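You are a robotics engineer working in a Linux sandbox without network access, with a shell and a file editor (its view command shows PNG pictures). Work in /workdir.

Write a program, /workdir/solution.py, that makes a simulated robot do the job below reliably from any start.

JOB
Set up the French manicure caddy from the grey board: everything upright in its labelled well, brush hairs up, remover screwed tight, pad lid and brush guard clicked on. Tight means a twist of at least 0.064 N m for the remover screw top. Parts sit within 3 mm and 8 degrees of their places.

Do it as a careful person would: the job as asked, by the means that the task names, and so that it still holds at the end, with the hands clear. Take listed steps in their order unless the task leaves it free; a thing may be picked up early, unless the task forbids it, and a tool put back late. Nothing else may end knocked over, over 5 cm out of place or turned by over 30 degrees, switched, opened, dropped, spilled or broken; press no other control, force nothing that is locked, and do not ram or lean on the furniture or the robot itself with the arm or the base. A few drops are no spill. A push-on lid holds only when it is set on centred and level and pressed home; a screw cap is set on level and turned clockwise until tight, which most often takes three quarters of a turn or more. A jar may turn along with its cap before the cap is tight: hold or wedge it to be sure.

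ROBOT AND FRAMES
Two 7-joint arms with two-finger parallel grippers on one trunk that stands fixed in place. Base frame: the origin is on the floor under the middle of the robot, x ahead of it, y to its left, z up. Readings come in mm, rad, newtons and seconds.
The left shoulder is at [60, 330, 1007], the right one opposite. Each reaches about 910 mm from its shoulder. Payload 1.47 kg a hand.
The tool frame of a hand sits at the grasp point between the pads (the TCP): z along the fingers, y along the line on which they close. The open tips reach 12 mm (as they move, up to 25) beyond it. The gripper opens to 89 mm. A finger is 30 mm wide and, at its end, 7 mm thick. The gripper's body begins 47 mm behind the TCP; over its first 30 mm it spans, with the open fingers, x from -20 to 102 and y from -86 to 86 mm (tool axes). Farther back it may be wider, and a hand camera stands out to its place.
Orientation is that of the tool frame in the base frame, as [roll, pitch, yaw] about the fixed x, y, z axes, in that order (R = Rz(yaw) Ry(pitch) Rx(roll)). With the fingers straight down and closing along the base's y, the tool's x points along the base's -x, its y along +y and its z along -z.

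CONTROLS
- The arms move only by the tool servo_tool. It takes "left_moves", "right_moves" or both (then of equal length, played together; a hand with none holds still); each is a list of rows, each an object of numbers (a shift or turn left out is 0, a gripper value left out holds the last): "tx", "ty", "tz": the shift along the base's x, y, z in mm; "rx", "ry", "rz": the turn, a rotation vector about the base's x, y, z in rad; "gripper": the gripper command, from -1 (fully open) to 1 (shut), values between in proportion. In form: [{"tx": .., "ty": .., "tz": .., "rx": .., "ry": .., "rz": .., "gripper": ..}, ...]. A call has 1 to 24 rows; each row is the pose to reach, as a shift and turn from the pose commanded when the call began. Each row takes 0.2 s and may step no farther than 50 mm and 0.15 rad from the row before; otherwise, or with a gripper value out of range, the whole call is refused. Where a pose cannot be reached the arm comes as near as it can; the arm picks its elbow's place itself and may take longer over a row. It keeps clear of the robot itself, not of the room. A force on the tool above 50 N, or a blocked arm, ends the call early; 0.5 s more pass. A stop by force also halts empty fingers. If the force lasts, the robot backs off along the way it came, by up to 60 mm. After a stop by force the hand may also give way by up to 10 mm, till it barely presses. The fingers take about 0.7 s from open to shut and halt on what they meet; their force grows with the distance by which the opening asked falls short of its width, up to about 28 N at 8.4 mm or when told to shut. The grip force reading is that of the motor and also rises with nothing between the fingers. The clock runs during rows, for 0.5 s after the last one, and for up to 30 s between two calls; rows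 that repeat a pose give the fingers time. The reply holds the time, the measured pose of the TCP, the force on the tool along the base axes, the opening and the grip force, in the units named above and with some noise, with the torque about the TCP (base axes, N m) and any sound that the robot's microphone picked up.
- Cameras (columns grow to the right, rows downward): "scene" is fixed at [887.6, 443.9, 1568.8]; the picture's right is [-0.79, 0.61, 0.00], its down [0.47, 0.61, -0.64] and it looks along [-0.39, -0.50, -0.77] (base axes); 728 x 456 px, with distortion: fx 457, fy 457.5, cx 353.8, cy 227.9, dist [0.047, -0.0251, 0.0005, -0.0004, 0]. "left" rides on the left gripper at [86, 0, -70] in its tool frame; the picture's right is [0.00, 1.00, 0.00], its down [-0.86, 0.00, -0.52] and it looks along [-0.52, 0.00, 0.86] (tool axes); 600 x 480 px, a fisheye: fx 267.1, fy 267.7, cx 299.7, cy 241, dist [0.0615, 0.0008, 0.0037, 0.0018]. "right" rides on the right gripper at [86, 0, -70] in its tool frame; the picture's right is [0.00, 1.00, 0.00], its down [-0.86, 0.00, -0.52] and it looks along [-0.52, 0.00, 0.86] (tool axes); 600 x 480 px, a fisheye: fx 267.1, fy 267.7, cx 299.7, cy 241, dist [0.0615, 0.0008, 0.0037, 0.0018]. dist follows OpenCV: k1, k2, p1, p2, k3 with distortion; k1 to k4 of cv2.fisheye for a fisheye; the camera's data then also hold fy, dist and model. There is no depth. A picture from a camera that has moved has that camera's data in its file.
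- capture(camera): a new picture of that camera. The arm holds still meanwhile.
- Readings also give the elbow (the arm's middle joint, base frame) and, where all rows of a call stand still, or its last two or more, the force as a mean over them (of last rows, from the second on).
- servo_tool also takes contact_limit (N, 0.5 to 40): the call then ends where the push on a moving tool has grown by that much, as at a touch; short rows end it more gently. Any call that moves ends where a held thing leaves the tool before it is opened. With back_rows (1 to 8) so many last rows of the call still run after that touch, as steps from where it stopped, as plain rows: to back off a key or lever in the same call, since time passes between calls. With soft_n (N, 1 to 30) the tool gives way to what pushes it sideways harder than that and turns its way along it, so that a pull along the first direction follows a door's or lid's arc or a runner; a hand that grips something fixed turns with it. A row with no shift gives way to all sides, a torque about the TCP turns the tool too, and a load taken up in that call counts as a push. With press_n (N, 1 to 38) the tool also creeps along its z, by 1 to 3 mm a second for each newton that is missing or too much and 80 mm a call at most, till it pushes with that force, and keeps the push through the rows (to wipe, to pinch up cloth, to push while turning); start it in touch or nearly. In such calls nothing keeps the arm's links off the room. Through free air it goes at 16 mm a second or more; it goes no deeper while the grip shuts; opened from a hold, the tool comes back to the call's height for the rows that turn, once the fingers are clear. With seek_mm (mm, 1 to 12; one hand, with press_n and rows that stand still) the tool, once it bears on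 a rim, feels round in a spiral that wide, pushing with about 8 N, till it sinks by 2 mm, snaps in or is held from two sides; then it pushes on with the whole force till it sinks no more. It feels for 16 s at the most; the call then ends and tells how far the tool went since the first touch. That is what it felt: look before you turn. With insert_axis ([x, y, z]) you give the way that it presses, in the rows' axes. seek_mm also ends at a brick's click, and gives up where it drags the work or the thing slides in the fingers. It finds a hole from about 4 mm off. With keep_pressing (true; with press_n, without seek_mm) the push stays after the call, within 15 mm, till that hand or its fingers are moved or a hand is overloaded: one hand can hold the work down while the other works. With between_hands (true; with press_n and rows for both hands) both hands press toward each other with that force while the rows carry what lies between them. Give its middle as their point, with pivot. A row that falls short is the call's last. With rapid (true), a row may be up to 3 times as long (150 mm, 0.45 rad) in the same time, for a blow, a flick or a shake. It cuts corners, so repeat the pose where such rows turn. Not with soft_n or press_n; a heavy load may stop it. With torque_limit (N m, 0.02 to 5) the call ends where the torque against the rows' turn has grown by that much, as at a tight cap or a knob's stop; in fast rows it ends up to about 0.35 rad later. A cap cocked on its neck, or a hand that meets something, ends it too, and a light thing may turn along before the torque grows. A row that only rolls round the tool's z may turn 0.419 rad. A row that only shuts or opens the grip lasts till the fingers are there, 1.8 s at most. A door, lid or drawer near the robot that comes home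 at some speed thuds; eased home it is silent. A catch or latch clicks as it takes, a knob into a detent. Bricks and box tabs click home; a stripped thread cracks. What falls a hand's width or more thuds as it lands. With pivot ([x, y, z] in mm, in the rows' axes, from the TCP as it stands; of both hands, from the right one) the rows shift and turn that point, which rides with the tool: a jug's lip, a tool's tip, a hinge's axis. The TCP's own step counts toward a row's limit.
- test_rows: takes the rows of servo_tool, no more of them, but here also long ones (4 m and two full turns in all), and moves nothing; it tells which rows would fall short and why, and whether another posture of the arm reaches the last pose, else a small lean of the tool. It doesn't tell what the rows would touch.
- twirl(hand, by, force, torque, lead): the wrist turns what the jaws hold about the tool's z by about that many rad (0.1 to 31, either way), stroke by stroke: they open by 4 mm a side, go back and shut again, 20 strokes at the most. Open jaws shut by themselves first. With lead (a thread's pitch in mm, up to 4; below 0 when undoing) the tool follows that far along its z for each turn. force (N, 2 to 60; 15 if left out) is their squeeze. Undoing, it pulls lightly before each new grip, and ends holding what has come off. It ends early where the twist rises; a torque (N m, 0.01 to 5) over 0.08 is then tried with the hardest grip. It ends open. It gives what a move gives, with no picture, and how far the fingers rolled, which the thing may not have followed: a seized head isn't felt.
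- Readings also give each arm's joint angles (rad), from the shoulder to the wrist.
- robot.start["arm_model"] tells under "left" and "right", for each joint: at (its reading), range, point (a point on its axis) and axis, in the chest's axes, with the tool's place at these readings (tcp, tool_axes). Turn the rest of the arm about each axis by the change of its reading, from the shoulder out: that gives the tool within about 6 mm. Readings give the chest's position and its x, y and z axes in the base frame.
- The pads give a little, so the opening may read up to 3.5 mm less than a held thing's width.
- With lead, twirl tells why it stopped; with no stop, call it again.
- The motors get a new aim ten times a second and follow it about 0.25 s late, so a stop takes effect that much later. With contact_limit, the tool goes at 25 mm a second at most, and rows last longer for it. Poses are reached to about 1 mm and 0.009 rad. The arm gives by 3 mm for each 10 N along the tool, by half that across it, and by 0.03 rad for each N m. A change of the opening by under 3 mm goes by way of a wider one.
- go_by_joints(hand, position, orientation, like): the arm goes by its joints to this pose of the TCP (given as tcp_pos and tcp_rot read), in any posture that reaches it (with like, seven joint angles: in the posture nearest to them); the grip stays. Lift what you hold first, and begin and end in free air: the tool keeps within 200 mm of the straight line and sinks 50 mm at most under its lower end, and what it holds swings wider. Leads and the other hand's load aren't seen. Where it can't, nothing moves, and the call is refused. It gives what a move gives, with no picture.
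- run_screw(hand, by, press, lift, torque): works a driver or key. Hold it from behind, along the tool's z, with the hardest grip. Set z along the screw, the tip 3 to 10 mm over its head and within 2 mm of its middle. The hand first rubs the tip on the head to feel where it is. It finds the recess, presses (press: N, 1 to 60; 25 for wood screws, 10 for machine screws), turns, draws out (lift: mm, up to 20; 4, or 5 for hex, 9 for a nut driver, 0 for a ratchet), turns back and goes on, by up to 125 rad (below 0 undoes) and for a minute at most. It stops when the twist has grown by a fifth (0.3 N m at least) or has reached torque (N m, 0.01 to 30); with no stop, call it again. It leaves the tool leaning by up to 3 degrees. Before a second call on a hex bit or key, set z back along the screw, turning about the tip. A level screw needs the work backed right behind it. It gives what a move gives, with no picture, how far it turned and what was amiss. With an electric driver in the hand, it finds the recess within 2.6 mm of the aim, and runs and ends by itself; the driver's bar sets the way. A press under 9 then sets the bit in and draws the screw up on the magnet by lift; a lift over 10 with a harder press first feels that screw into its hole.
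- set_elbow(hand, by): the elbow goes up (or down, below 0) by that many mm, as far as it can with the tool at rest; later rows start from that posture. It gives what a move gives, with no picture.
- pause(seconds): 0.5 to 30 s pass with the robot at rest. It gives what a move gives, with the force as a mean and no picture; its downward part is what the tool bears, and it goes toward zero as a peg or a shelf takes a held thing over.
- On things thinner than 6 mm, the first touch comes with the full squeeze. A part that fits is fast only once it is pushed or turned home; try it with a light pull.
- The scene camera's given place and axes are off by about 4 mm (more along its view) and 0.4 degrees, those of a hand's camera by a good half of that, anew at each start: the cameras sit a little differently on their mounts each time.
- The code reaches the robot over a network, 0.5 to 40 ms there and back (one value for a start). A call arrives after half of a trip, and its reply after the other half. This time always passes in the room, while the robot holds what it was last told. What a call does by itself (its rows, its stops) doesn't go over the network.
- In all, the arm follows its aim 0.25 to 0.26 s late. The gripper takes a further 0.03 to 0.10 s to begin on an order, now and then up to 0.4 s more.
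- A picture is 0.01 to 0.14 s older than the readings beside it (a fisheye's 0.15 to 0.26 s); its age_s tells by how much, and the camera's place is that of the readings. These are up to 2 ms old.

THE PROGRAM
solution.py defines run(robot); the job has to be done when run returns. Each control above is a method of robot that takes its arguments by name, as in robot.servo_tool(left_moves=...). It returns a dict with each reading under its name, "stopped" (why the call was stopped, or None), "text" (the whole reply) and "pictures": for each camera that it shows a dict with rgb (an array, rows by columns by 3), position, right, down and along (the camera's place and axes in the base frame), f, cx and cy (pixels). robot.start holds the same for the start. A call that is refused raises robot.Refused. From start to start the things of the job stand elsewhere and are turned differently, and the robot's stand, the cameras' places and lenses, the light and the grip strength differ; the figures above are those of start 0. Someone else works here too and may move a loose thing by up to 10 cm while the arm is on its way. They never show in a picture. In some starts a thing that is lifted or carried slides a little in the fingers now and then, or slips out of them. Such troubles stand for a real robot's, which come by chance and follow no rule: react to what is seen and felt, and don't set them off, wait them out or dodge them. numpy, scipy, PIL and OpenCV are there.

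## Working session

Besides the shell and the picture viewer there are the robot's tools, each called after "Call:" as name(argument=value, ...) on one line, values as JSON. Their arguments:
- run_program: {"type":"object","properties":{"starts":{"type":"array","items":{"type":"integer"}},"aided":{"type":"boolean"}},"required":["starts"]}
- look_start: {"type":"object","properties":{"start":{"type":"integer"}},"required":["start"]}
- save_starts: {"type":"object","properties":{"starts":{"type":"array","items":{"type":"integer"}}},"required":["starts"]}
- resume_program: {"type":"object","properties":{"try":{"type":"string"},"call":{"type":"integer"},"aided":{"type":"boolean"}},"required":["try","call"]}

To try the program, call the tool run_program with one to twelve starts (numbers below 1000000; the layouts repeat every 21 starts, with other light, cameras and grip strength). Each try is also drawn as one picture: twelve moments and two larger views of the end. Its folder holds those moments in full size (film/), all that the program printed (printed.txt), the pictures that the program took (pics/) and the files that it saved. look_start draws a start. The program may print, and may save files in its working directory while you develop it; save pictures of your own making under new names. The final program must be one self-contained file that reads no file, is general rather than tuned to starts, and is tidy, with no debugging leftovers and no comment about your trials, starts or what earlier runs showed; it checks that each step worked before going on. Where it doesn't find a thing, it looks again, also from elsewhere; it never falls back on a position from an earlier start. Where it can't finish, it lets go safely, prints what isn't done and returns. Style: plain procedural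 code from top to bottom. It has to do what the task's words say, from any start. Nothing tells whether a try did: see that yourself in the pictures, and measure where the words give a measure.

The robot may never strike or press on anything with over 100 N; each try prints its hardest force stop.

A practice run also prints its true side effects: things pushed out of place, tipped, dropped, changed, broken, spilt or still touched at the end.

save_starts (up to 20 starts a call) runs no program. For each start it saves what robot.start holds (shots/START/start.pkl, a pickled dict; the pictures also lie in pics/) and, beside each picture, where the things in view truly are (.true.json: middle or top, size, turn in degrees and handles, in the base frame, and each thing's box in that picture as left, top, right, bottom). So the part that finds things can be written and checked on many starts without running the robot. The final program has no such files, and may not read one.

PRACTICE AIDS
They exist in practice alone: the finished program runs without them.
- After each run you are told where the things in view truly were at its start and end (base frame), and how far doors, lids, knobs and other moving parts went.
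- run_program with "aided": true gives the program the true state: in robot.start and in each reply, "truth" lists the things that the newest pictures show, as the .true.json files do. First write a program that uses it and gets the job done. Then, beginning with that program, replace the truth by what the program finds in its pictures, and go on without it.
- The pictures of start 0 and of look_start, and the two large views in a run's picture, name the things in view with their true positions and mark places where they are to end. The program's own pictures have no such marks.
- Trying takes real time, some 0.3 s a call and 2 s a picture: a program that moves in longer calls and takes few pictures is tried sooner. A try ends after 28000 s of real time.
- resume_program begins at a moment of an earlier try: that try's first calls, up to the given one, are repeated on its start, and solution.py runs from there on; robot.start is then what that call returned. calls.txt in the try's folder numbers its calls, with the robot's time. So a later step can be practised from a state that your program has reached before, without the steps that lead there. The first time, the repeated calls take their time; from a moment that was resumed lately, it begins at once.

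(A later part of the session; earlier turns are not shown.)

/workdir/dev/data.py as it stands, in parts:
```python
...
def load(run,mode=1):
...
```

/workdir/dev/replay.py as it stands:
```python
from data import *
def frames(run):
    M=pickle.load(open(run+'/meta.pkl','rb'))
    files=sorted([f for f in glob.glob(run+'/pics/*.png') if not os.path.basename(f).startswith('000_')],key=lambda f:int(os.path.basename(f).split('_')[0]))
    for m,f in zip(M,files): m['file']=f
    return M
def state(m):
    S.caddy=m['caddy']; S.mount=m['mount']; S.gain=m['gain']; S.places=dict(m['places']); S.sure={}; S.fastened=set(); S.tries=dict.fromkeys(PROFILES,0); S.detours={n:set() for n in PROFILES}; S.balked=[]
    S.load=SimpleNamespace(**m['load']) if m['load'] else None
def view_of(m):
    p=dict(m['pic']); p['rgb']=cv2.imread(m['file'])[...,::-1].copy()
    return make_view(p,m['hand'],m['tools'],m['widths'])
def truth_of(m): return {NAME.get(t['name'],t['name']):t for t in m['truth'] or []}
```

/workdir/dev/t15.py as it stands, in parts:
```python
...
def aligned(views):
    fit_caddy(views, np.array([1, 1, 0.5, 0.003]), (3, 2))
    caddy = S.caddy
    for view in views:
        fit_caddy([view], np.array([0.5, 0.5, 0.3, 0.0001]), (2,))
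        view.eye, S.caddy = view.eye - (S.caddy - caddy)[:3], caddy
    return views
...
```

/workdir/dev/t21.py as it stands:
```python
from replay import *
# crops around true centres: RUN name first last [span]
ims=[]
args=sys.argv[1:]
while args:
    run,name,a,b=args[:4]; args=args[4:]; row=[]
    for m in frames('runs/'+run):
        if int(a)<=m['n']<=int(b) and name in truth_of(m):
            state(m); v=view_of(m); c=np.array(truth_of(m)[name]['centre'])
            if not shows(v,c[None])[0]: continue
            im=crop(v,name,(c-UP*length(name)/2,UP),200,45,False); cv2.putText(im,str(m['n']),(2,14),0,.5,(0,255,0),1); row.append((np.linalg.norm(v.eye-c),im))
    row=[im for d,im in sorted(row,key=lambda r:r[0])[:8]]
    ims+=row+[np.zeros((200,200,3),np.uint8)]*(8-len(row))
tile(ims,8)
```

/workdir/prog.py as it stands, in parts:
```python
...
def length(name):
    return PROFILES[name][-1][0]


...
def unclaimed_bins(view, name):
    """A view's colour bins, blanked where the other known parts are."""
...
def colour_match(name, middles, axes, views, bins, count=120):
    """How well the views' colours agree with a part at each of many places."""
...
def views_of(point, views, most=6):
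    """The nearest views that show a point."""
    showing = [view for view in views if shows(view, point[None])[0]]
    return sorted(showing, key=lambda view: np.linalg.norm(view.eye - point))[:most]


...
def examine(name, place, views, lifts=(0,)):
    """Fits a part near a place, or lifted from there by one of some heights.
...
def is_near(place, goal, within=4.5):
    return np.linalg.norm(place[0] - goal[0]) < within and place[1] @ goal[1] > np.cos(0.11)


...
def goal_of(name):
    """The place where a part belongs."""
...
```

View /workdir/pics/a.png

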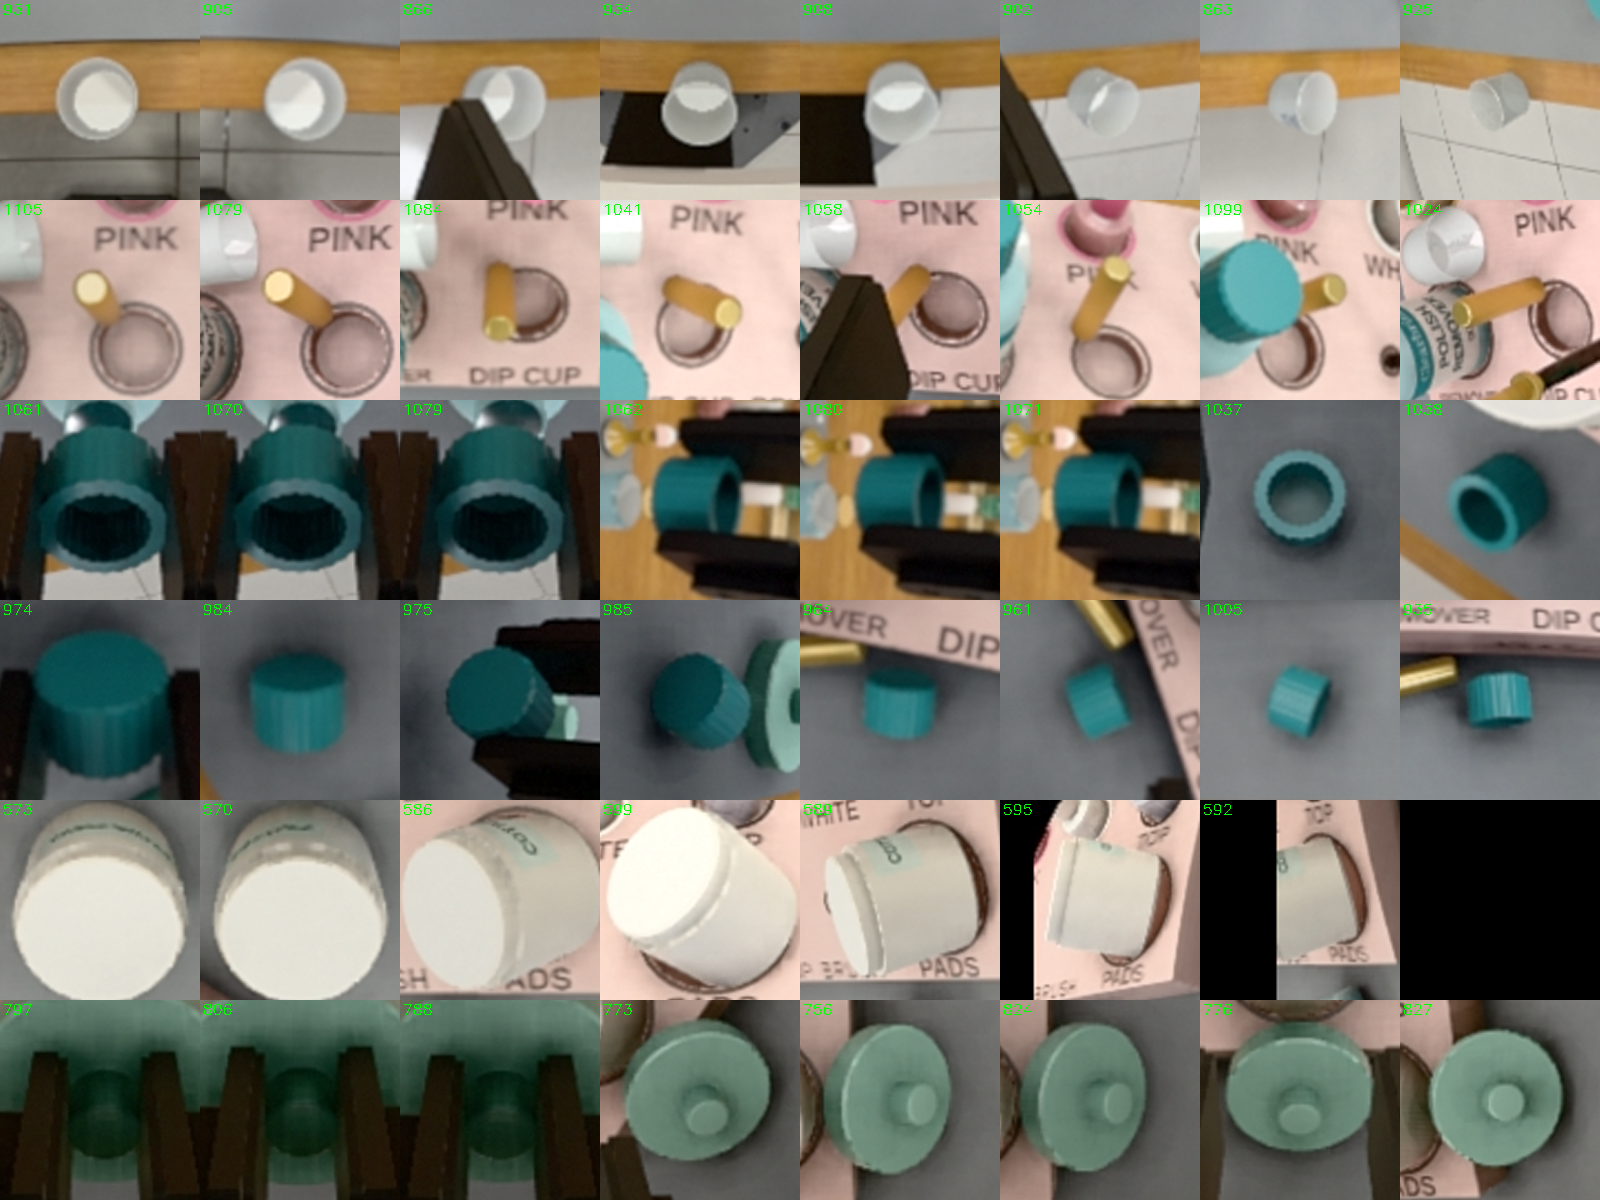

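```bash
cd /workdir && cat > dev/t22.py <<'E'
from replay import *
from t15 import aligned
# support / colour of the at-home check, against the truth
R=[]
for run in sys.argv[1:]:
    M=frames(run); groups=[]
    for i,m in enumerate(M):
        k='check' if 'check_result' in m['where'] else 'inspect' if 'inspect_caddy' in m['where'] else 'seek' if 'seek' in m['where'] else None
        if k and groups and groups[-1][0]==k and groups[-1][2]==i-1 and len(groups[-1][1])<6 and (k!='check' or m['n']==M[i-1]['n']+1): groups[-1][1].append(m); groups[-1][2]=i
        elif k: groups.append([k,[m],i,M[i-1]])
    nseek=0
    for k,ms,_,prev in groups:
        state(ms[0]); T={}
        for m in ms: T.update(truth_of(m))
        if k=='check':
            if not prev['load']: continue
            names=[prev['load']['name']]
        elif k=='inspect': names=[n for n in PROFILES if n in S.places and n not in('remover','pad tub','brush')]
        else:
            nseek+=1
            if nseek>25: continue
            names=[n for n in PROFILES if n not in S.places and (n in WELLS or CLOSURES[n][0] in S.places)]
        V=[view_of(m) for m in ms]; V=aligned(V) if k=='check' else V
        for n in names:
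            if n not in T or (n in CLOSURES and CLOSURES[n][0] not in S.places): continue
            g=goal_of(n); c=g[0]+g[1]*length(n)/2; d=np.linalg.norm(c-T[n]['centre']); there=d<4.5 and T[n]['tilt']<6
            W=views_of(g[0],V) if k=='seek' else V
            if not W or (d>25 and k!='seek'): continue
            pl,merit=examine(n,g,W,(0,5,10,15)); cm=colour_match(n,(pl[0]+pl[1]*length(n)/2)[None],pl[1][None],W,[unclaimed_bins(v,n) for v in W])[0]
            R.append((n,k,there,merit-.4*np.clip(cm,-1,1),cm,is_near(pl,g,3.5),run[-2:],ms[0]['n'],d))
pickle.dump(R,open('/tmp/t22_%s.pkl'%sys.argv[1][-2:],'wb'))
E
(OMP_NUM_THREADS=1 python3 dev/t22.py runs/017_start* > /tmp/o1 2>&1 &); sleep 2; OMP_NUM_THREADS=1 python3 dev/t22.py runs/016_start* runs/015_start5[2-8]; sleep 30; cat /tmp/o1; cat > /tmp/s.py <<'E'
import pickle,glob,numpy as np
np.set_printoptions(precision=2,suppress=True)
R=sum((pickle.load(open(f,'rb')) for f in glob.glob('/tmp/t22_*.pkl')),[])
for n in sorted({r[0] for r in R}):
    for k in('check','inspect','seek'):
        a=np.array([r[3:5] for r in R if r[0]==n and r[1]==k and r[2]])
        if len(a): print('%-13s %-8s n%2d'%(n,k,len(a)),'sup',np.percentile(a[:,0],[0,10,50]),'col',np.percentile(a[:,1],[0,10,50]),'notnear',[r[6:8] for r in R if r[0]==n and r[1]==k and r[2] and not r[5]])
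print('false, near:')
for r in R:
    if not r[2] and r[5] and r[3]+.4*min(r[4],1)>.4: print(r[0],r[1],'%.2f %.2f'%r[3:5],r[6:8],'%.0f'%r[8])
E
python3 /tmp/s.py; ls /tmp/t22_*
```

```text
base coat     check    n21 sup [0.64 0.66 0.72] col [0.46 0.65 0.99] notnear []
base coat     inspect  n21 sup [0.68 0.7  0.73] col [0.42 0.68 0.74] notnear []
brush         check    n20 sup [0.59 0.67 0.74] col [-0.19 -0.16  0.12] notnear []
brush         seek     n 5 sup [0.39 0.41 0.45] col [-0.09 -0.08 -0.04] notnear [('63', 1019)]
brush guard   check    n15 sup [0.63 0.69 0.73] col [0.36 0.41 0.46] notnear []
brush guard   inspect  n16 sup [0.62 0.65 0.73] col [0.36 0.39 0.42] notnear []
dip cup       check    n19 sup [0.6  0.65 0.77] col [1.09 1.28 1.82] notnear []
dip cup       inspect  n19 sup [0.62 0.66 0.78] col [1.43 1.61 1.88] notnear []
pad lid       check    n20 sup [0.73 0.77 0.79] col [0.17 0.18 0.21] notnear []
pad lid       inspect  n20 sup [0.72 0.75 0.78] col [0.15 0.17 0.2 ] notnear []
pad tub       check    n19 sup [0.62 0.63 0.68] col [0.26 0.3  0.57] notnear []
pink polish   check    n21 sup [0.66 0.68 0.73] col [0.68 0.86 1.11] notnear []
pink polish   inspect  n21 sup [0.7  0.73 0.76] col [1.05 1.16 1.23] notnear []
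remover       check    n21 sup [0.54 0.63 0.69] col [0.38 0.51 0.73] notnear []
screw top     check    n19 sup [0.65 0.74 0.82] col [-0.08  0.07  0.18] notnear []
screw top     inspect  n19 sup [0.7  0.73 0.8 ] col [0.14 0.17 0.22] notnear []
top coat      check    n21 sup [0.62 0.66 0.74] col [0.47 0.65 0.88] notnear []
top coat      inspect  n21 sup [0.63 0.67 0.72] col [0.37 0.55 0.63] notnear []
white polish  check    n21 sup [0.64 0.7  0.74] col [0.31 0.49 0.91] notnear []
white polish  inspect  n21 sup [0.66 0.68 0.75] col [0.58 0.73 1.01] notnear []
false, near:
brush guard check 0.38 0.20 ('52', 473) 6
pad tub seek 0.28 1.34 ('66', 586) 9
brush guard seek 0.49 -0.13 ('68', 136) 51
pad tub check 0.73 0.38 ('73', 520) 1
/tmp/t22_60.pkl
/tmp/t22_63.pkl
```

```bash
cd /workdir && grep -n "search pad lid 0.81 \[ 475" -A48 runs/017_start73/log.txt | grep -v capture | cut -c1-200 | sed 's/ q \[.*//' | head -48
```

```text
(no output)
```

```bash
cd /workdir && OMP_NUM_THREADS=1 python3 dev/t21.py 017_start73 "pad tub" 470 500 017_start73 "pad tub" 512 640 017_start67 "pad tub" 560 690 017_start63 "brush guard" 985 1107 017_start68 "brush guard" 130 600 017_start63 "brush" 1015 1107
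```

```text
(no output)
```

View /workdir/pics/a.png

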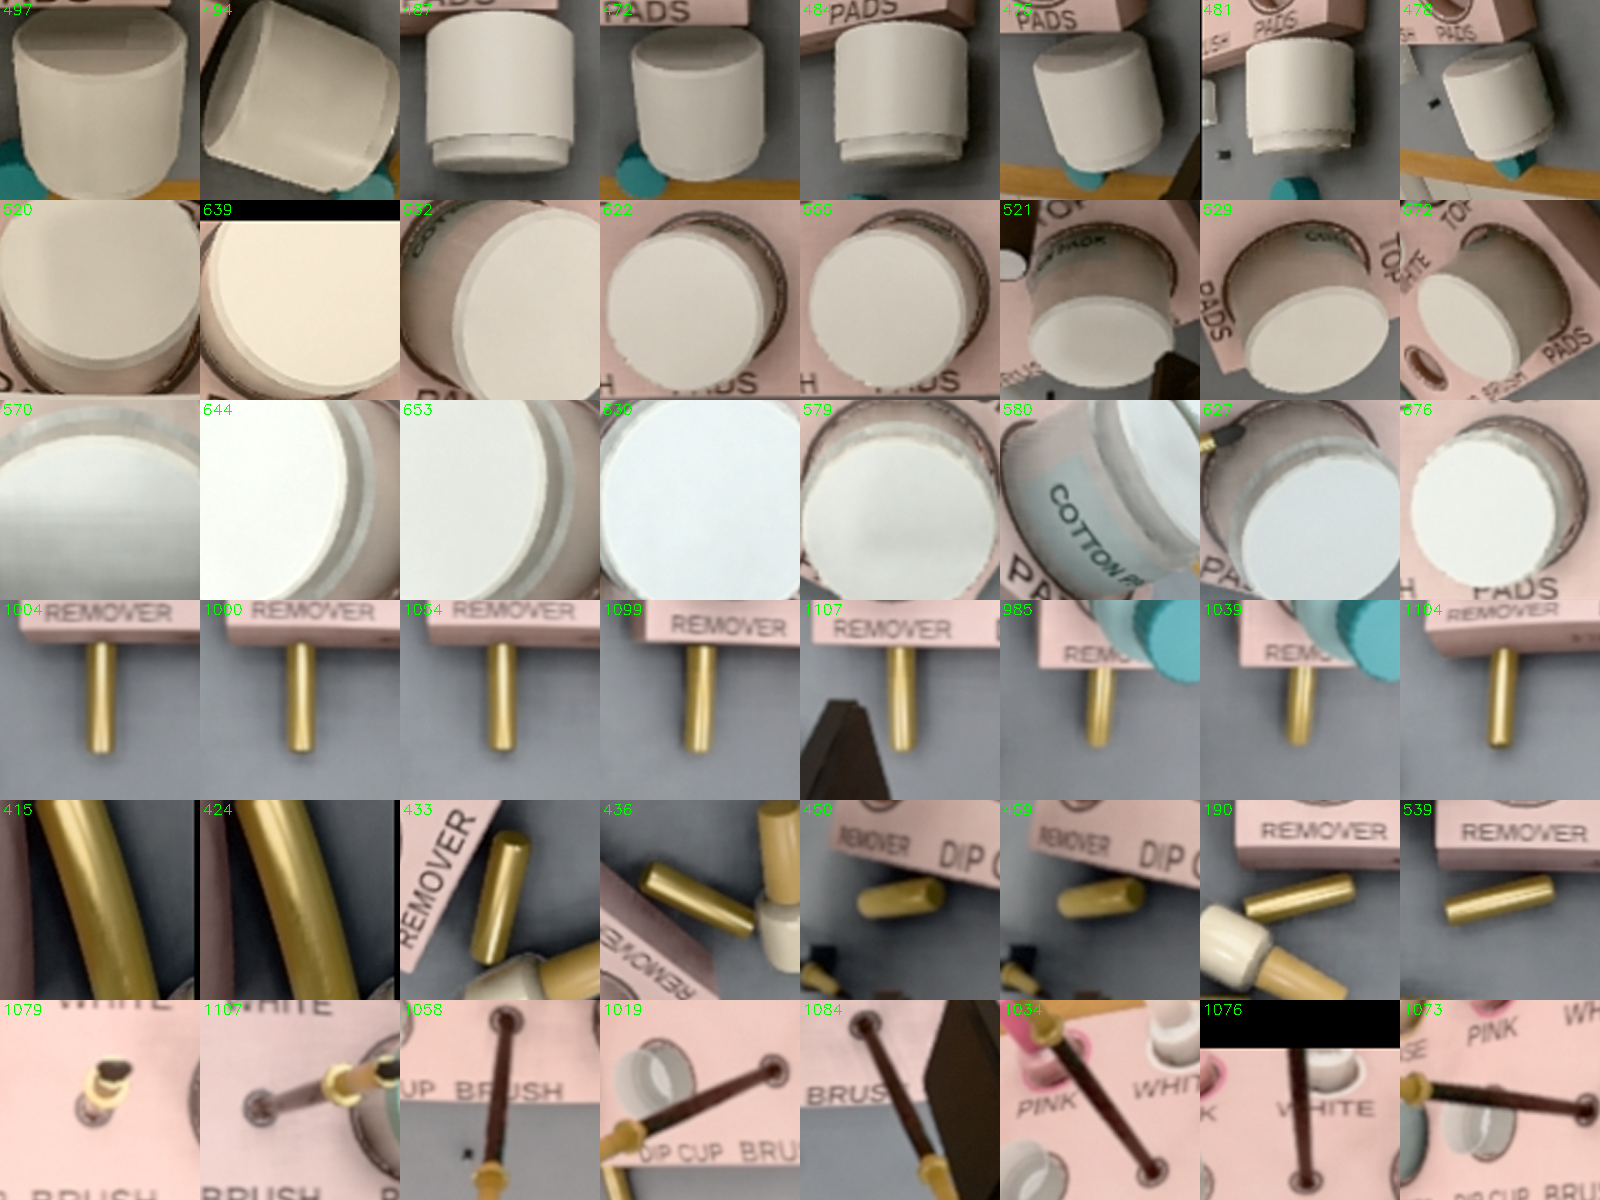

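```bash
cd /workdir && ls && wc -l src/*.py && cat solution.py && cat src/10_base.py src/20_view.py
```

```text
__pycache__
dev
mont.py
pics
prog.py
runs
shots
solution.py
src
start0
truth_all.txt
tt.py
  186 src/10_base.py
  110 src/20_view.py
   86 src/30_caddy.py
  130 src/40_parts.py
  225 src/50_find.py
  319 src/60_move.py
  180 src/70_plan.py
  177 src/80_look.py
  337 src/90_job.py
 1750 total
import sys; sys.path.insert(0,'/workdir/dev')
import wrap, drop
def run(robot): wrap.run(robot, drop.patcher())
"""Sets up the French manicure caddy with two arms and their hand cameras.

Lengths are in mm, angles in rad. Every part is a solid of revolution; its place is
(foot, axis): the middle of its underside and the direction from there to its top.
"""
from contextlib import suppress
from functools import cache
from itertools import product
from types import SimpleNamespace

import cv2
import numpy as np
from scipy import ndimage
from scipy.spatial import cKDTree
from scipy.spatial.transform import Rotation

UP = np.array([0.0, 0.0, 1.0])
HANDS = ("left", "right")
SIDE = {"left": 1, "right": -1}
OTHER = {"left": "right", "right": "left"}
SHOULDER = {"left": np.array([60.0, 330.0, 1007.0]), "right": np.array([60.0, -330.0, 1007.0])}
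MAST = np.linspace([-105, 0, 740], [-105, 0, 1500], 20)
FINGERS_DOWN = np.diag([1.0, -1.0, -1.0])
CAMERA_AT = np.array([86.0, 0.0, -70.0])
CAMERA_AXES = np.array([[0, 1, 0], [-0.8562, 0, -0.5166], [-0.5166, 0, 0.8562]]).T
FULLY_OPEN = 89.0
MAP_LOW, MAP_HIGH, MAP_STEP = np.array([100.0, -800.0]), np.array([1100.0, 800.0]), 2.0
MARGINS = (2, 4, 8, 12)

# The caddy's frame has its origin in the middle of the top face, x away from the robot.
CADDY_HALF = np.array([67.8, 134.6])
BOARD_MIDDLE, BOARD_HALF = np.array([-47.0, 0.0]), np.array([120.0, 320.0])
BOARD_Z, TABLE_Z = -30.0, -36.0
WORK_LOW, WORK_HIGH = np.array([-205.0, -520.0, -33.0]), np.array([110.0, 520.0, 60.0])

# Where the left camera looks from, the right one opposite: x, y and tilt.
FIRST_EYES = [(20, 150, 0.15), (20, 290, 0.15), (20, 430, 0.15),
              (-150, 400, 0.545), (-150, 260, 0.545), (-150, 120, 0.545)]
SECOND_EYES = [(90, 40, 0.3), (90, 210, 0.3), (90, 370, 0.3), (-40, 520, 0.4),
               (-70, 340, 0.4), (-70, 190, 0.4), (-200, 40, 0.545), (-50, 20, 0.545)]
CADDY_EYES = [(-120, 90, 0.545), (70, 170, 0.3)]

# The board's brush rests and peg: x, y, half sizes and top.
FIXTURES = [(-128, 251.5, 11, 4, -14), (-128, 166.5, 11, 4, -14), (-122, 0, 4, 4, -18)]

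# Wells: x, y, depth, outer radius of the printed ring.
WELLS = {
    "base coat": (43.0, 99.0, 16.0, 18.6),
    "pink polish": (43.0, 33.0, 16.0, 18.6),
    "white polish": (43.0, -33.0, 16.0, 18.6),
    "top coat": (43.0, -99.0, 16.0, 18.6),
    "remover": (-26.0, 100.0, 16.0, 25.0),
    "dip cup": (-26.0, 33.0, 8.5, 18.15),
    "brush": (-26.0, -25.0, 24.0, 7.5),
    "pad tub": (-24.0, -93.0, 16.0, 32.0),
}

# Closures: what they go on, their foot's height on it, and how far above that they first touch.
CLOSURES = {"screw top": ("remover", 84.0, 6.0), "pad lid": ("pad tub", 44.0, 1.5), "brush guard": ("brush", 117.0, 1.5)}
TIGHT, THREAD_PITCH = 0.064, 3.0

# The parts are set up stage by stage, the far row of wells first.
STAGES = [("base coat", "pink polish", "white polish", "top coat"), ("remover", "dip cup", "pad tub"),
          ("brush",), ("screw top",), ("pad lid",), ("brush guard",)]

# A part is taken home, or stood or laid on a free spot: the extra cost, and how far above that it may be let go.
DETOURS = {"home": (0, 0), "stand": (3, 4), "lie": (8, 9)}

# Where each part is gripped: the height above its foot, and its width there.
GRIPS = {"base coat": (54, 17), "pink polish": (54, 17), "white polish": (54, 17), "top coat": (54, 17),
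         "remover": (62, 42), "dip cup": (24, 32), "pad tub": (42, 56), "brush": (75, 7),
         "screw top": (15, 26), "pad lid": (24.5, 15), "brush guard": (35, 12)}


def polish_profile(fill, cap):
    return [(5, 0, fill), (5, 13.1, fill), (30, 13, fill), (35.7, 8.9, cap), (69, 7, cap), (69, 0, None)]


# Outlines from foot to top: height, radius, and the colour from there to the next corner.
PROFILES = {
    "remover": [(0, 0, "sky"), (0, 19.3, "sky"), (3.5, 21, "label"), (69, 21, "sky"), (77.5, 17.4, "sky"),
                (85, 8.8, "sky"), (97.7, 8.9, None), (97.7, 0, None)],
    "pad lid": [(0, 0, "mint"), (0, 28.9, "mint"), (11.5, 28.9, "mint"), (11.5, 7.5, "mint"),
                (23.5, 7.5, "mint"), (23.5, 0, None)],
    "pad tub": [(0, 0, "white"), (0, 26.5, "white"), (2.2, 28, "white"), (43, 28, "white"),
                (44.3, 27, "white"), (51.6, 26, "white"), (51.6, 0, None)],
    "pink polish": polish_profile("rose", "magenta"),
    "top coat": polish_profile("lilac", "black"),
    "base coat": polish_profile("cream", "ochre"),
    "white polish": polish_profile("white", "white"),
    "brush": [(0, 0, "black"), (0, 3.4, "black"), (111.5, 3.5, "gold"), (113.5, 3.6, "gold"), (115, 4.9, "gold"),
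              (117, 3.3, "gold"), (141, 2.7, "black"), (148, 2, "black"), (153, 0, None)],
    "screw top": [(0, 0, None), (0, 13, "teal"), (17.3, 12.9, "teal"), (17.3, 0, None)],
    "dip cup": [(0.5, 0, "frost"), (0.5, 13.1, "frost"), (25.2, 16, "frost"), (25.2, 0, None)],
    "brush guard": [(0, 0, None), (0, 6, "mirror"), (46, 5.7, "gold"), (46, 0, None)],
}

# Colours: means and spreads of brightness, redness and blueness, the board being zero.
COLOURS = {
    "amber": ((-0.45, 0.55, -0.82), (0.22, 0.12, 0.07)),
    "black": ((-1.35, 0.10, -0.12), (0.45, 0.15, 0.14)),
    "cream": ((0.00, 0.16, -0.23), (0.38, 0.055, 0.075)),
    "frost": ((0.23, 0.03, -0.05), (0.16, 0.035, 0.035)),
    "gold": ((-0.30, 0.25, -0.56), (0.40, 0.08, 0.17)),
    "lilac": ((0.10, 0.06, 0.00), (0.38, 0.05, 0.04)),
    "magenta": ((0.00, 0.83, 0.20), (0.32, 0.20, 0.08)),
    "mint": ((0.25, -0.24, -0.12), (0.30, 0.07, 0.04)),
    "ochre": ((-0.10, 0.35, -0.57), (0.30, 0.065, 0.13)),
    "rose": ((0.03, 0.40, -0.04), (0.40, 0.10, 0.055)),
    "sky": ((0.12, -0.19, -0.02), (0.33, 0.06, 0.035)),
    "teal": ((-0.30, -0.70, 0.02), (0.45, 0.23, 0.06)),
    "white": ((0.35, 0.05, -0.065), (0.33, 0.04, 0.04)),
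}
MIXED = {"label": ("sky", "sky", "white", "teal"), "mirror": ("gold", "gold", "amber")}
HUE_LOW, HUE_STEP, HUE_BINS = np.array([-2.0, -1.2, -1.0]), np.array([0.14, 0.03, 0.03]), (21, 84, 48)

# The height of the point on each part's axis by whose colour it is first sought.
TELLTALE = {"remover": (60, "sky"), "pad lid": (8, "mint"), "pad tub": (35, "white"),
            "pink polish": (52, "magenta"), "top coat": (22, "lilac"), "base coat": (22, "cream"),
            "white polish": (26, "white"), "brush": (128, "gold"), "screw top": (9, "teal"),
            "dip cup": (13, "frost"), "brush guard": (25, "mirror")}

S = SimpleNamespace()


class Trouble(Exception):
    """A step did not work."""


# ---------------------------------------------------------------- geometry

def unit(v):
    return v / np.maximum(np.linalg.norm(v, axis=-1, keepdims=True), 1e-9)


def turn(vector):
    return Rotation.from_rotvec(vector).as_matrix()


def wrap(angle):
    return (angle + np.pi) % (2 * np.pi) - np.pi


def heading(angle):
    return np.stack([np.cos(angle), np.sin(angle), np.zeros_like(angle)], -1)


def grid(*ranges):
    return np.stack(np.meshgrid(*ranges, indexing="ij"), -1)


def from_caddy(points, caddy=None):
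    caddy = S.caddy if caddy is None else caddy
    return np.asarray(points, float) @ turn(caddy[3] * UP).T + caddy[:3]


def to_caddy(points):
    return (points - S.caddy[:3]) @ turn(S.caddy[3] * UP)


def finger_reach(width):
    """How far the fingertips stand beyond the TCP at this opening."""
    return np.sqrt(55.0 ** 2 - (35.46 - (FULLY_OPEN - width) / 2) ** 2) - 30.0


def gripper_boxes(width):
    """The gripper as boxes (x, y and z ranges) in the tool frame; the camera comes last."""
    tip, half = finger_reach(width), width / 2
    boxes = []
    for x, inner, outer, back, front in [(15, half, half + 7.5, tip - 9, tip),
                                         (15, half, half + 14, tip - 40, tip - 9),
                                         (15, half + 4, half + 30, tip - 60, tip - 40),
                                         (18, 15, max(half + 43, 64), -80, tip - 60)]:
        boxes += [(-x, x, inner, outer, back, front), (-x, x, -outer, -inner, back, front)]
    return boxes + [(-22, 22, -52, 52, -110, -49), (-36, 36, -55, 55, -160, -105),
                    (-62, -20, -18, 18, -120, -76), (-46, 46, -46, 46, -290, -150),
                    (20, 102, -14, 14, -120, -72), (68, 102, -20, 20, -95, -47)]


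def box_points(box, spacing):
    """Points on the faces of a box."""
    ranges = [np.linspace(a, b, int(np.ceil((b - a) / spacing)) + 1) for a, b in np.reshape(box, (3, 2))]
    points = grid(*ranges)
    on_face = np.ones(points.shape[:3], bool)
    on_face[1:-1, 1:-1, 1:-1] = False
    return points[on_face]


# ---------------------------------------------------------------- pictures

def mount_camera(view, error):
    """Sets the camera's place from the tool's pose and the error of its mount."""
    position, rotation = view.tool
    view.eye = position + rotation @ (CAMERA_AT + error[:3])
    view.axes = rotation @ turn(error[3:] / 1000) @ CAMERA_AXES


def project(view, points):
    """Fisheye projection of points in the base frame to pixels."""
    local = (points - view.eye) @ view.axes
    radius = np.hypot(local[..., 0], local[..., 1]) + 1e-9
    angle = np.arctan2(radius, local[..., 2])
    square, k = angle * angle, view.dist
    scale = angle * (1 + square * (k[0] + square * (k[1] + square * (k[2] + square * k[3])))) / radius
    return local[..., :2] * scale[..., None] * view.focal + view.centre


def sample(image, pixels):
    """Interpolated values of an image at pixels of any shape; zero outside of it."""
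    flat = pixels.reshape(-1, 2).astype(np.float32)
    padded = np.resize(flat, (len(flat) // 1024 + 1, 1024, 2)) if len(flat) else np.zeros((1, 1024, 2), np.float32)
    values = np.float32(cv2.remap(image, padded, None, cv2.INTER_LINEAR))
    return values.reshape((-1,) + image.shape[2:])[:len(flat)].reshape(pixels.shape[:-1] + image.shape[2:])


def make_view(picture, hand, tools, widths):
    """A picture with its camera and a mask of the pixels that no gripper hides."""
    view = SimpleNamespace(hand=hand, tool=tools[hand], image=np.ascontiguousarray(picture["rgb"], np.uint8),
                           focal=np.array([picture["f"], picture["fy"]]), dist=picture["dist"],
                           centre=np.array([picture["cx"], picture["cy"]]))
    mount_camera(view, S.mount[hand])
    rows, columns = np.indices(view.image.shape[:2])
    free = (np.hypot(columns - view.centre[0], rows - view.centre[1]) < 1.2 * view.focal[0]).astype(np.uint8)
    free[:3], free[-3:], free[:, :3], free[:, -3:] = 0, 0, 0, 0
    for side in HANDS:
        position, rotation = tools[side]
        for box in gripper_boxes(widths[side])[:9 if side == hand else None]:
            points = position + box_points(box, 25) @ rotation.T
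            points = points[unit(points - view.eye) @ view.axes[:, 2] > 0]
            if len(points) > 2:
                cv2.fillConvexPoly(free, cv2.convexHull(np.int32(project(view, points))), 0)
    view.free = cv2.erode(free, np.ones((5, 5), np.uint8))
    return view


def shows(view, points):
    """Which points are in a view's picture, and not behind a gripper."""
    return sample(view.free, project(view, points)) > 0


def find_edges(view, points, tangents, outward, reach, known=None):
    """Looks across a modelled outline for edges, within reach pixels of it.

    With known, only edges count where the picture turns away from that colour on the way
    outward. Returns the edges' pixels, the outline's normals and the edges' contrast.
    """
    pixels = project(view, points)
    along = unit(project(view, points + 0.2 * tangents) - pixels)
    normal = along[:, ::-1] * [1, -1]
    normal *= np.sign(((project(view, points + 0.2 * outward) - pixels) * normal).sum(1) + 1e-12)[:, None]
    steps = np.arange(-reach - 1, reach + 1.01, 0.5)
    across = pixels[:, None] + normal[:, None] * steps[:, None]
    colours = sum(sample(view.image, across + shift * along[:, None]) for shift in (-1, 0, 1)) / 3
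    if known is None:
        slope = np.linalg.norm(colours[:, 2:] - colours[:, :-2], axis=2)
    else:
        apart = np.linalg.norm(colours - known, axis=2)
        slope = apart[:, 2:] - apart[:, :-2]
    slope = slope / (np.linalg.norm(colours[:, 1:-1], axis=2).mean(1, keepdims=True) + 60)
    before, here, after = slope[:, :-2], slope[:, 1:-1], slope[:, 2:]
    steps = steps[2:-2]
    merit = np.where((here >= before) & (here > after) & (here > 0), here, 0)
    best = np.argmax(np.sqrt(merit) * np.exp(-0.7 * (steps / reach) ** 2), axis=1)
    index = np.arange(len(points)), best
    bend = np.maximum(2 * here[index] - before[index] - after[index], 1e-6)
    offset = steps[best] + np.clip(0.25 * (after[index] - before[index]) / bend, -0.25, 0.25)
    found = pixels + normal * offset[:, None]
    return found, normal, merit[index] * sample(view.free, found)


def fit_edges(start, spread, observe, reaches):
    """Fits parameters so that an outline lies on the pictures' edges.

    observe(x, reach) gives a function from parameters to pixels, and what find_edges gives.
    spread tells how far each parameter is expected to lie from start. Returns the
    parameters and the share of the outline that lies on an edge.
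    """
    x, support = np.array(start, float), 0.0
    stiffness = 1 / np.square(spread)
    nudges = np.diag(np.minimum(spread, 1) * 1e-3)
    for reach in reaches:
        predict, found, normal, contrast = observe(x, reach)
        if len(found) < 8:
            return x, 0.0
        pixels = predict(x)
        miss = ((pixels - found) * normal).sum(1)
        slopes = np.stack([((predict(x + n) - pixels) * normal).sum(1) / n.sum() for n in nudges], 1)
        trust = np.clip(contrast / 0.04, 0, 1) ** 2
        step = np.zeros_like(x)
        for scale in (0.6, 0.35, 0.2, 0.2):
            weight = trust / (1 + ((miss + slopes @ step) / (scale * reach)) ** 2) ** 2
            weighted = slopes.T * weight
            step = -np.linalg.solve(weighted @ slopes + np.diag(stiffness), weighted @ miss + stiffness * (x - start))
        x = x + step
        support = np.mean(trust * np.exp(-((miss + slopes @ step) / 0.9) ** 2))
    return x, support
```

```bash
cd /workdir && cat src/30_caddy.py src/40_parts.py
```

```text
# ---------------------------------------------------------------- the caddy

def caddy_outline():
    """Points, tangents and the way out of the pink, for the top's rim and the printed rings."""
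    rows = []
    for x, y, _, radius in WELLS.values():
        angles = np.linspace(0, 2 * np.pi, int(radius * 1.2) + 6, endpoint=False)
        rows += [(np.array([x, y, 0]) + radius * way, np.cross(UP, way), -way) for way in heading(angles)]
    for way in heading(np.arange(4) * np.pi / 2):
        along = np.cross(UP, way)
        depth, length = abs(way[:2] @ CADDY_HALF), abs(along[:2] @ CADDY_HALF)
        rows += [(depth * way + at * along, along, way) for at in np.arange(4 - length, length - 3, 8)]
    return [np.array(column) for column in zip(*rows)]


def caddy_picture(places):
    """How the caddy on its board looks from above, at points in its frame."""
    picture = np.full(places.shape[:2] + (3,), (135, 88, 25), np.float32)
    picture[(np.abs(places - BOARD_MIDDLE) < BOARD_HALF).all(-1)] = (95, 98, 100)
    picture[(np.abs(places) < CADDY_HALF).all(-1)] = (200, 160, 150)
    for x, y, _, radius in WELLS.values():
        picture[np.linalg.norm(places - (x, y), axis=-1) < radius - 1] = (125, 92, 85)
    return picture


def spot_caddy(view):
    """The rough place and turn of the caddy in a picture, and how well it matches (up to 1)."""
    best = (None, 0.0)
    span = np.arange(-152, 153, 4.0)
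    xs, ys = np.arange(150, 1050, 4.0), np.arange(-550, 550, 4.0)
    for height in np.arange(736, 870, 20):
        pixels = project(view, grid(xs, ys, [height])[:, :, 0])
        above = np.log(sample(view.image, pixels) + 20)
        for yaw in np.arange(-0.8, 0.81, 0.08):
            places = grid(span[14:-14], span) @ turn(yaw * UP)[:2, :2]
            match = cv2.matchTemplate(above, np.log(caddy_picture(places) + 20), cv2.TM_CCOEFF_NORMED)
            i, j = np.unravel_index(match.argmax(), match.shape)
            if match[i, j] > best[1]:
                best = (np.array([xs[i] - span[14], ys[j] - span[0], height, yaw]), match[i, j])
    return best


def caddy_edges(view, caddy, reach):
    """The points of the caddy's outline that this view shows, and the edges found near them."""
    points, tangents, outward = caddy_outline()
    world, rotation = from_caddy(points, caddy), turn(caddy[3] * UP)
    seen = shows(view, world) & (unit(view.eye - world)[:, 2] > 0.3)
    seen &= ~hidden(view.eye, world, S.places)
    if reach > 4:
        seen &= (np.abs(points[:, :2]) > CADDY_HALF - 1).any(1)
    if not seen.any():
        return points[seen], np.zeros((0, 2)), np.zeros((0, 2)), np.zeros(0)
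    tangents, outward = tangents[seen] @ rotation.T, outward[seen] @ rotation.T
    pink = np.median(sample(view.image, project(view, world[seen] - 4 * outward)), axis=0)
    return (points[seen],) + find_edges(view, world[seen], tangents, outward, reach, pink)


def fit_caddy(views, spread, reaches, mount_spread=None):
    """Refines the caddy's place and, with mount_spread, the cameras' mounts. Returns the support."""
    def mounted(x):
        if mount_spread is not None:
            for view in views:
                mount_camera(view, x[4:].reshape(2, 6)[HANDS.index(view.hand)])

    def observe(x, reach):
        mounted(x)
        points, found, normal, contrast = zip(*[caddy_edges(view, x[:4], reach) for view in views])

        def predict(y):
            mounted(y)
            return np.concatenate([project(view, from_caddy(p, y[:4])) for view, p in zip(views, points)])
        return predict, np.concatenate(found), np.concatenate(normal), np.concatenate(contrast)

    start = S.caddy
    if mount_spread is not None:
        start = np.concatenate([start] + [S.mount[hand] for hand in HANDS])
        spread = np.concatenate([spread, mount_spread, mount_spread])
    x, support = fit_edges(start, spread, observe, reaches)
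    if support > 0.3:
        S.caddy = x[:4]
        if mount_spread is not None:
            S.mount = dict(zip(HANDS, x[4:].reshape(2, 6)))
    mounted(np.concatenate([S.caddy] + [S.mount[hand] for hand in HANDS]))
    return support


# ---------------------------------------------------------------- the parts

def corners(name):
    return np.array([corner[:2] for corner in PROFILES[name]], float)


def length(name):
    return PROFILES[name][-1][0]


def middle_of(name):
    foot, axis = S.places[name]
    return foot + axis * length(name) / 2


def across(axis):
    """Two directions square to an axis (or to each of many) and to each other."""
    first = unit(np.cross(axis, np.where(np.abs(axis[..., 2:]) < 0.7, UP, [1.0, 0.0, 0.0])))
    return first, np.cross(axis, first)


def inside(name, place, points, margin):
    """Which points lie in a part that is grown by margin."""
    heights, radii = corners(name)[1:-1].T
    offset = points - place[0]
    height = offset @ place[1]
    radius = np.sqrt(np.maximum((offset * offset).sum(-1) - height * height, 0))
    return ((height > heights[0] - margin) & (height < length(name) + margin)
            & (radius < np.interp(height, heights, radii) + margin))


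def hidden(eye, points, places, margin=2.0):
    """Which points the parts at these places hide from an eye."""
    result = np.zeros(len(points), bool)
    rays = unit(eye - points)
    for name, (foot, axis) in places.items():
        size = np.hypot(length(name) / 2, corners(name)[:, 1].max()) + 2
        middle = foot + axis * length(name) / 2 - points
        nearest = (middle * rays).sum(1)
        close = (middle * middle).sum(1) - nearest ** 2 < size ** 2
        steps = np.maximum(nearest[close, None] + np.arange(-size, size, 2), 1.0)
        on_rays = points[close, None] + steps[..., None] * rays[close, None]
        result[close] |= inside(name, (foot, axis), on_rays, margin).any(1)
    return result


def part_outline(name, place, eye):
    """The edges of a part that an eye sees: points, tangents and outward directions."""
    foot, axis = place
    shape, colours = corners(name), [corner[2] for corner in PROFILES[name]]
    eye_height = (eye - foot) @ axis
    eye_radius = np.linalg.norm(eye - foot - eye_height * axis) + 1e-6
    front = unit(eye - foot - eye_height * axis + 1e-6 * across(axis)[0])
    side = np.cross(axis, front)
    runs = np.diff(shape, axis=0)
    normals = unit(runs[:, ::-1] * [-1, 1])
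    rows = []

    def facing(k, angles):
        return (normals[k, 0] * (eye_height - shape[k, 0])
                + normals[k, 1] * (eye_radius * np.cos(angles) - shape[k, 1])) > 0

    for k, (height, radius) in enumerate(shape[:-1]):
        if runs[k, 0] > 2.5:
            cosine = (radius - normals[k, 0] / normals[k, 1] * (eye_height - height)) / eye_radius
            for angle in np.arccos(cosine) * np.array([1, -1]) if abs(cosine) < 0.97 else ():
                way = np.cos(angle) * front + np.sin(angle) * side
                run = runs[k, 0] * axis + runs[k, 1] * way
                count = int(np.linalg.norm(run) * np.linalg.norm(np.cross(unit(run), unit(eye - foot))) / 3) + 1
                rows += [(foot + height * axis + radius * way + run * (i + 0.5) / count, unit(run), way)
                         for i in range(count)]
        if k > 0:
            angles = np.linspace(0, 2 * np.pi, int(radius * 1.6) + 4, endpoint=False)
            below, above = facing(k - 1, angles), facing(k, angles)
            convex = runs[k - 1, 1] * runs[k, 0] > runs[k - 1, 0] * runs[k, 1]
            sharp = normals[k - 1] @ normals[k] < 0.4 or len(set(colours[k - 1:k + 1]) & set(COLOURS)) == 2
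            for angle in angles[((below != above) & convex) | (below & above & sharp)]:
                way = np.cos(angle) * front + np.sin(angle) * side
                rows.append((foot + height * axis + radius * way, np.cross(axis, way), way))
    points, tangents, outward = (np.array(column) for column in zip(*rows))
    seen = ~hidden(eye, points, {name: place}, -0.4)
    return points[seen], tangents[seen], outward[seen]


def fit_part(name, place, views, shift=5.0, tilt=0.2, reaches=(4, 3, 2, 2)):
    """Refines a part's place on the edges in the views. Returns the place and its support.

    shift (one number, or three along the base's axes) and tilt tell how far it may be off.
    """
    others = {other: where for other, where in S.places.items() if other != name}
    middle = place[0] + place[1] * length(name) / 2
    first, second = across(place[1])

    def motion(x):
        return middle + x[:3], turn(x[3] * first + x[4] * second)

    def placed(x):
        centre, rotation = motion(x)
        return centre + rotation @ (place[0] - middle), rotation @ place[1]

    def observe(x, reach):
        centre, rotation = motion(x)
        seen, edges = [], []
        for view in views:
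            points, tangents, outward = part_outline(name, placed(x), view.eye)
            keep = shows(view, points) & ~hidden(view.eye, points, others) & ~behind_caddy(view.eye, points, 3.0)
            if keep.any():
                seen.append((view, (points[keep] - centre) @ rotation))
                edges.append(find_edges(view, points[keep], tangents[keep], outward[keep], reach))

        def predict(y):
            centre, rotation = motion(y)
            return np.concatenate([project(view, centre + points @ rotation.T) for view, points in seen])
        return [predict] + ([np.concatenate(column) for column in zip(*edges)] or [[], [], []])

    x, support = fit_edges(np.zeros(5), np.r_[np.ones(3) * shift, tilt, tilt] / 3, observe, reaches)
    return placed(x), support


def behind_caddy(eye, points, ring_margin=0.0):
    """Which points the caddy hides from an eye, or are seen within ring_margin of a well's ring."""
    low, eye, wells = to_caddy(points), to_caddy(eye), np.array(list(WELLS.values()))
    on_top = (low + (eye - low) * (-low[..., 2:] / np.maximum(eye[2] - low[..., 2:], 1)))[..., :2]
    covered = (low[..., 2] < 0.5) & (np.abs(on_top) < CADDY_HALF + 1).all(-1)
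    if ring_margin:
        off_ring = np.linalg.norm(on_top[..., None, :] - wells[:, :2], axis=-1) - wells[:, 3] + 1.5
        covered |= (np.abs(off_ring) < ring_margin).any(-1)
    return covered
```

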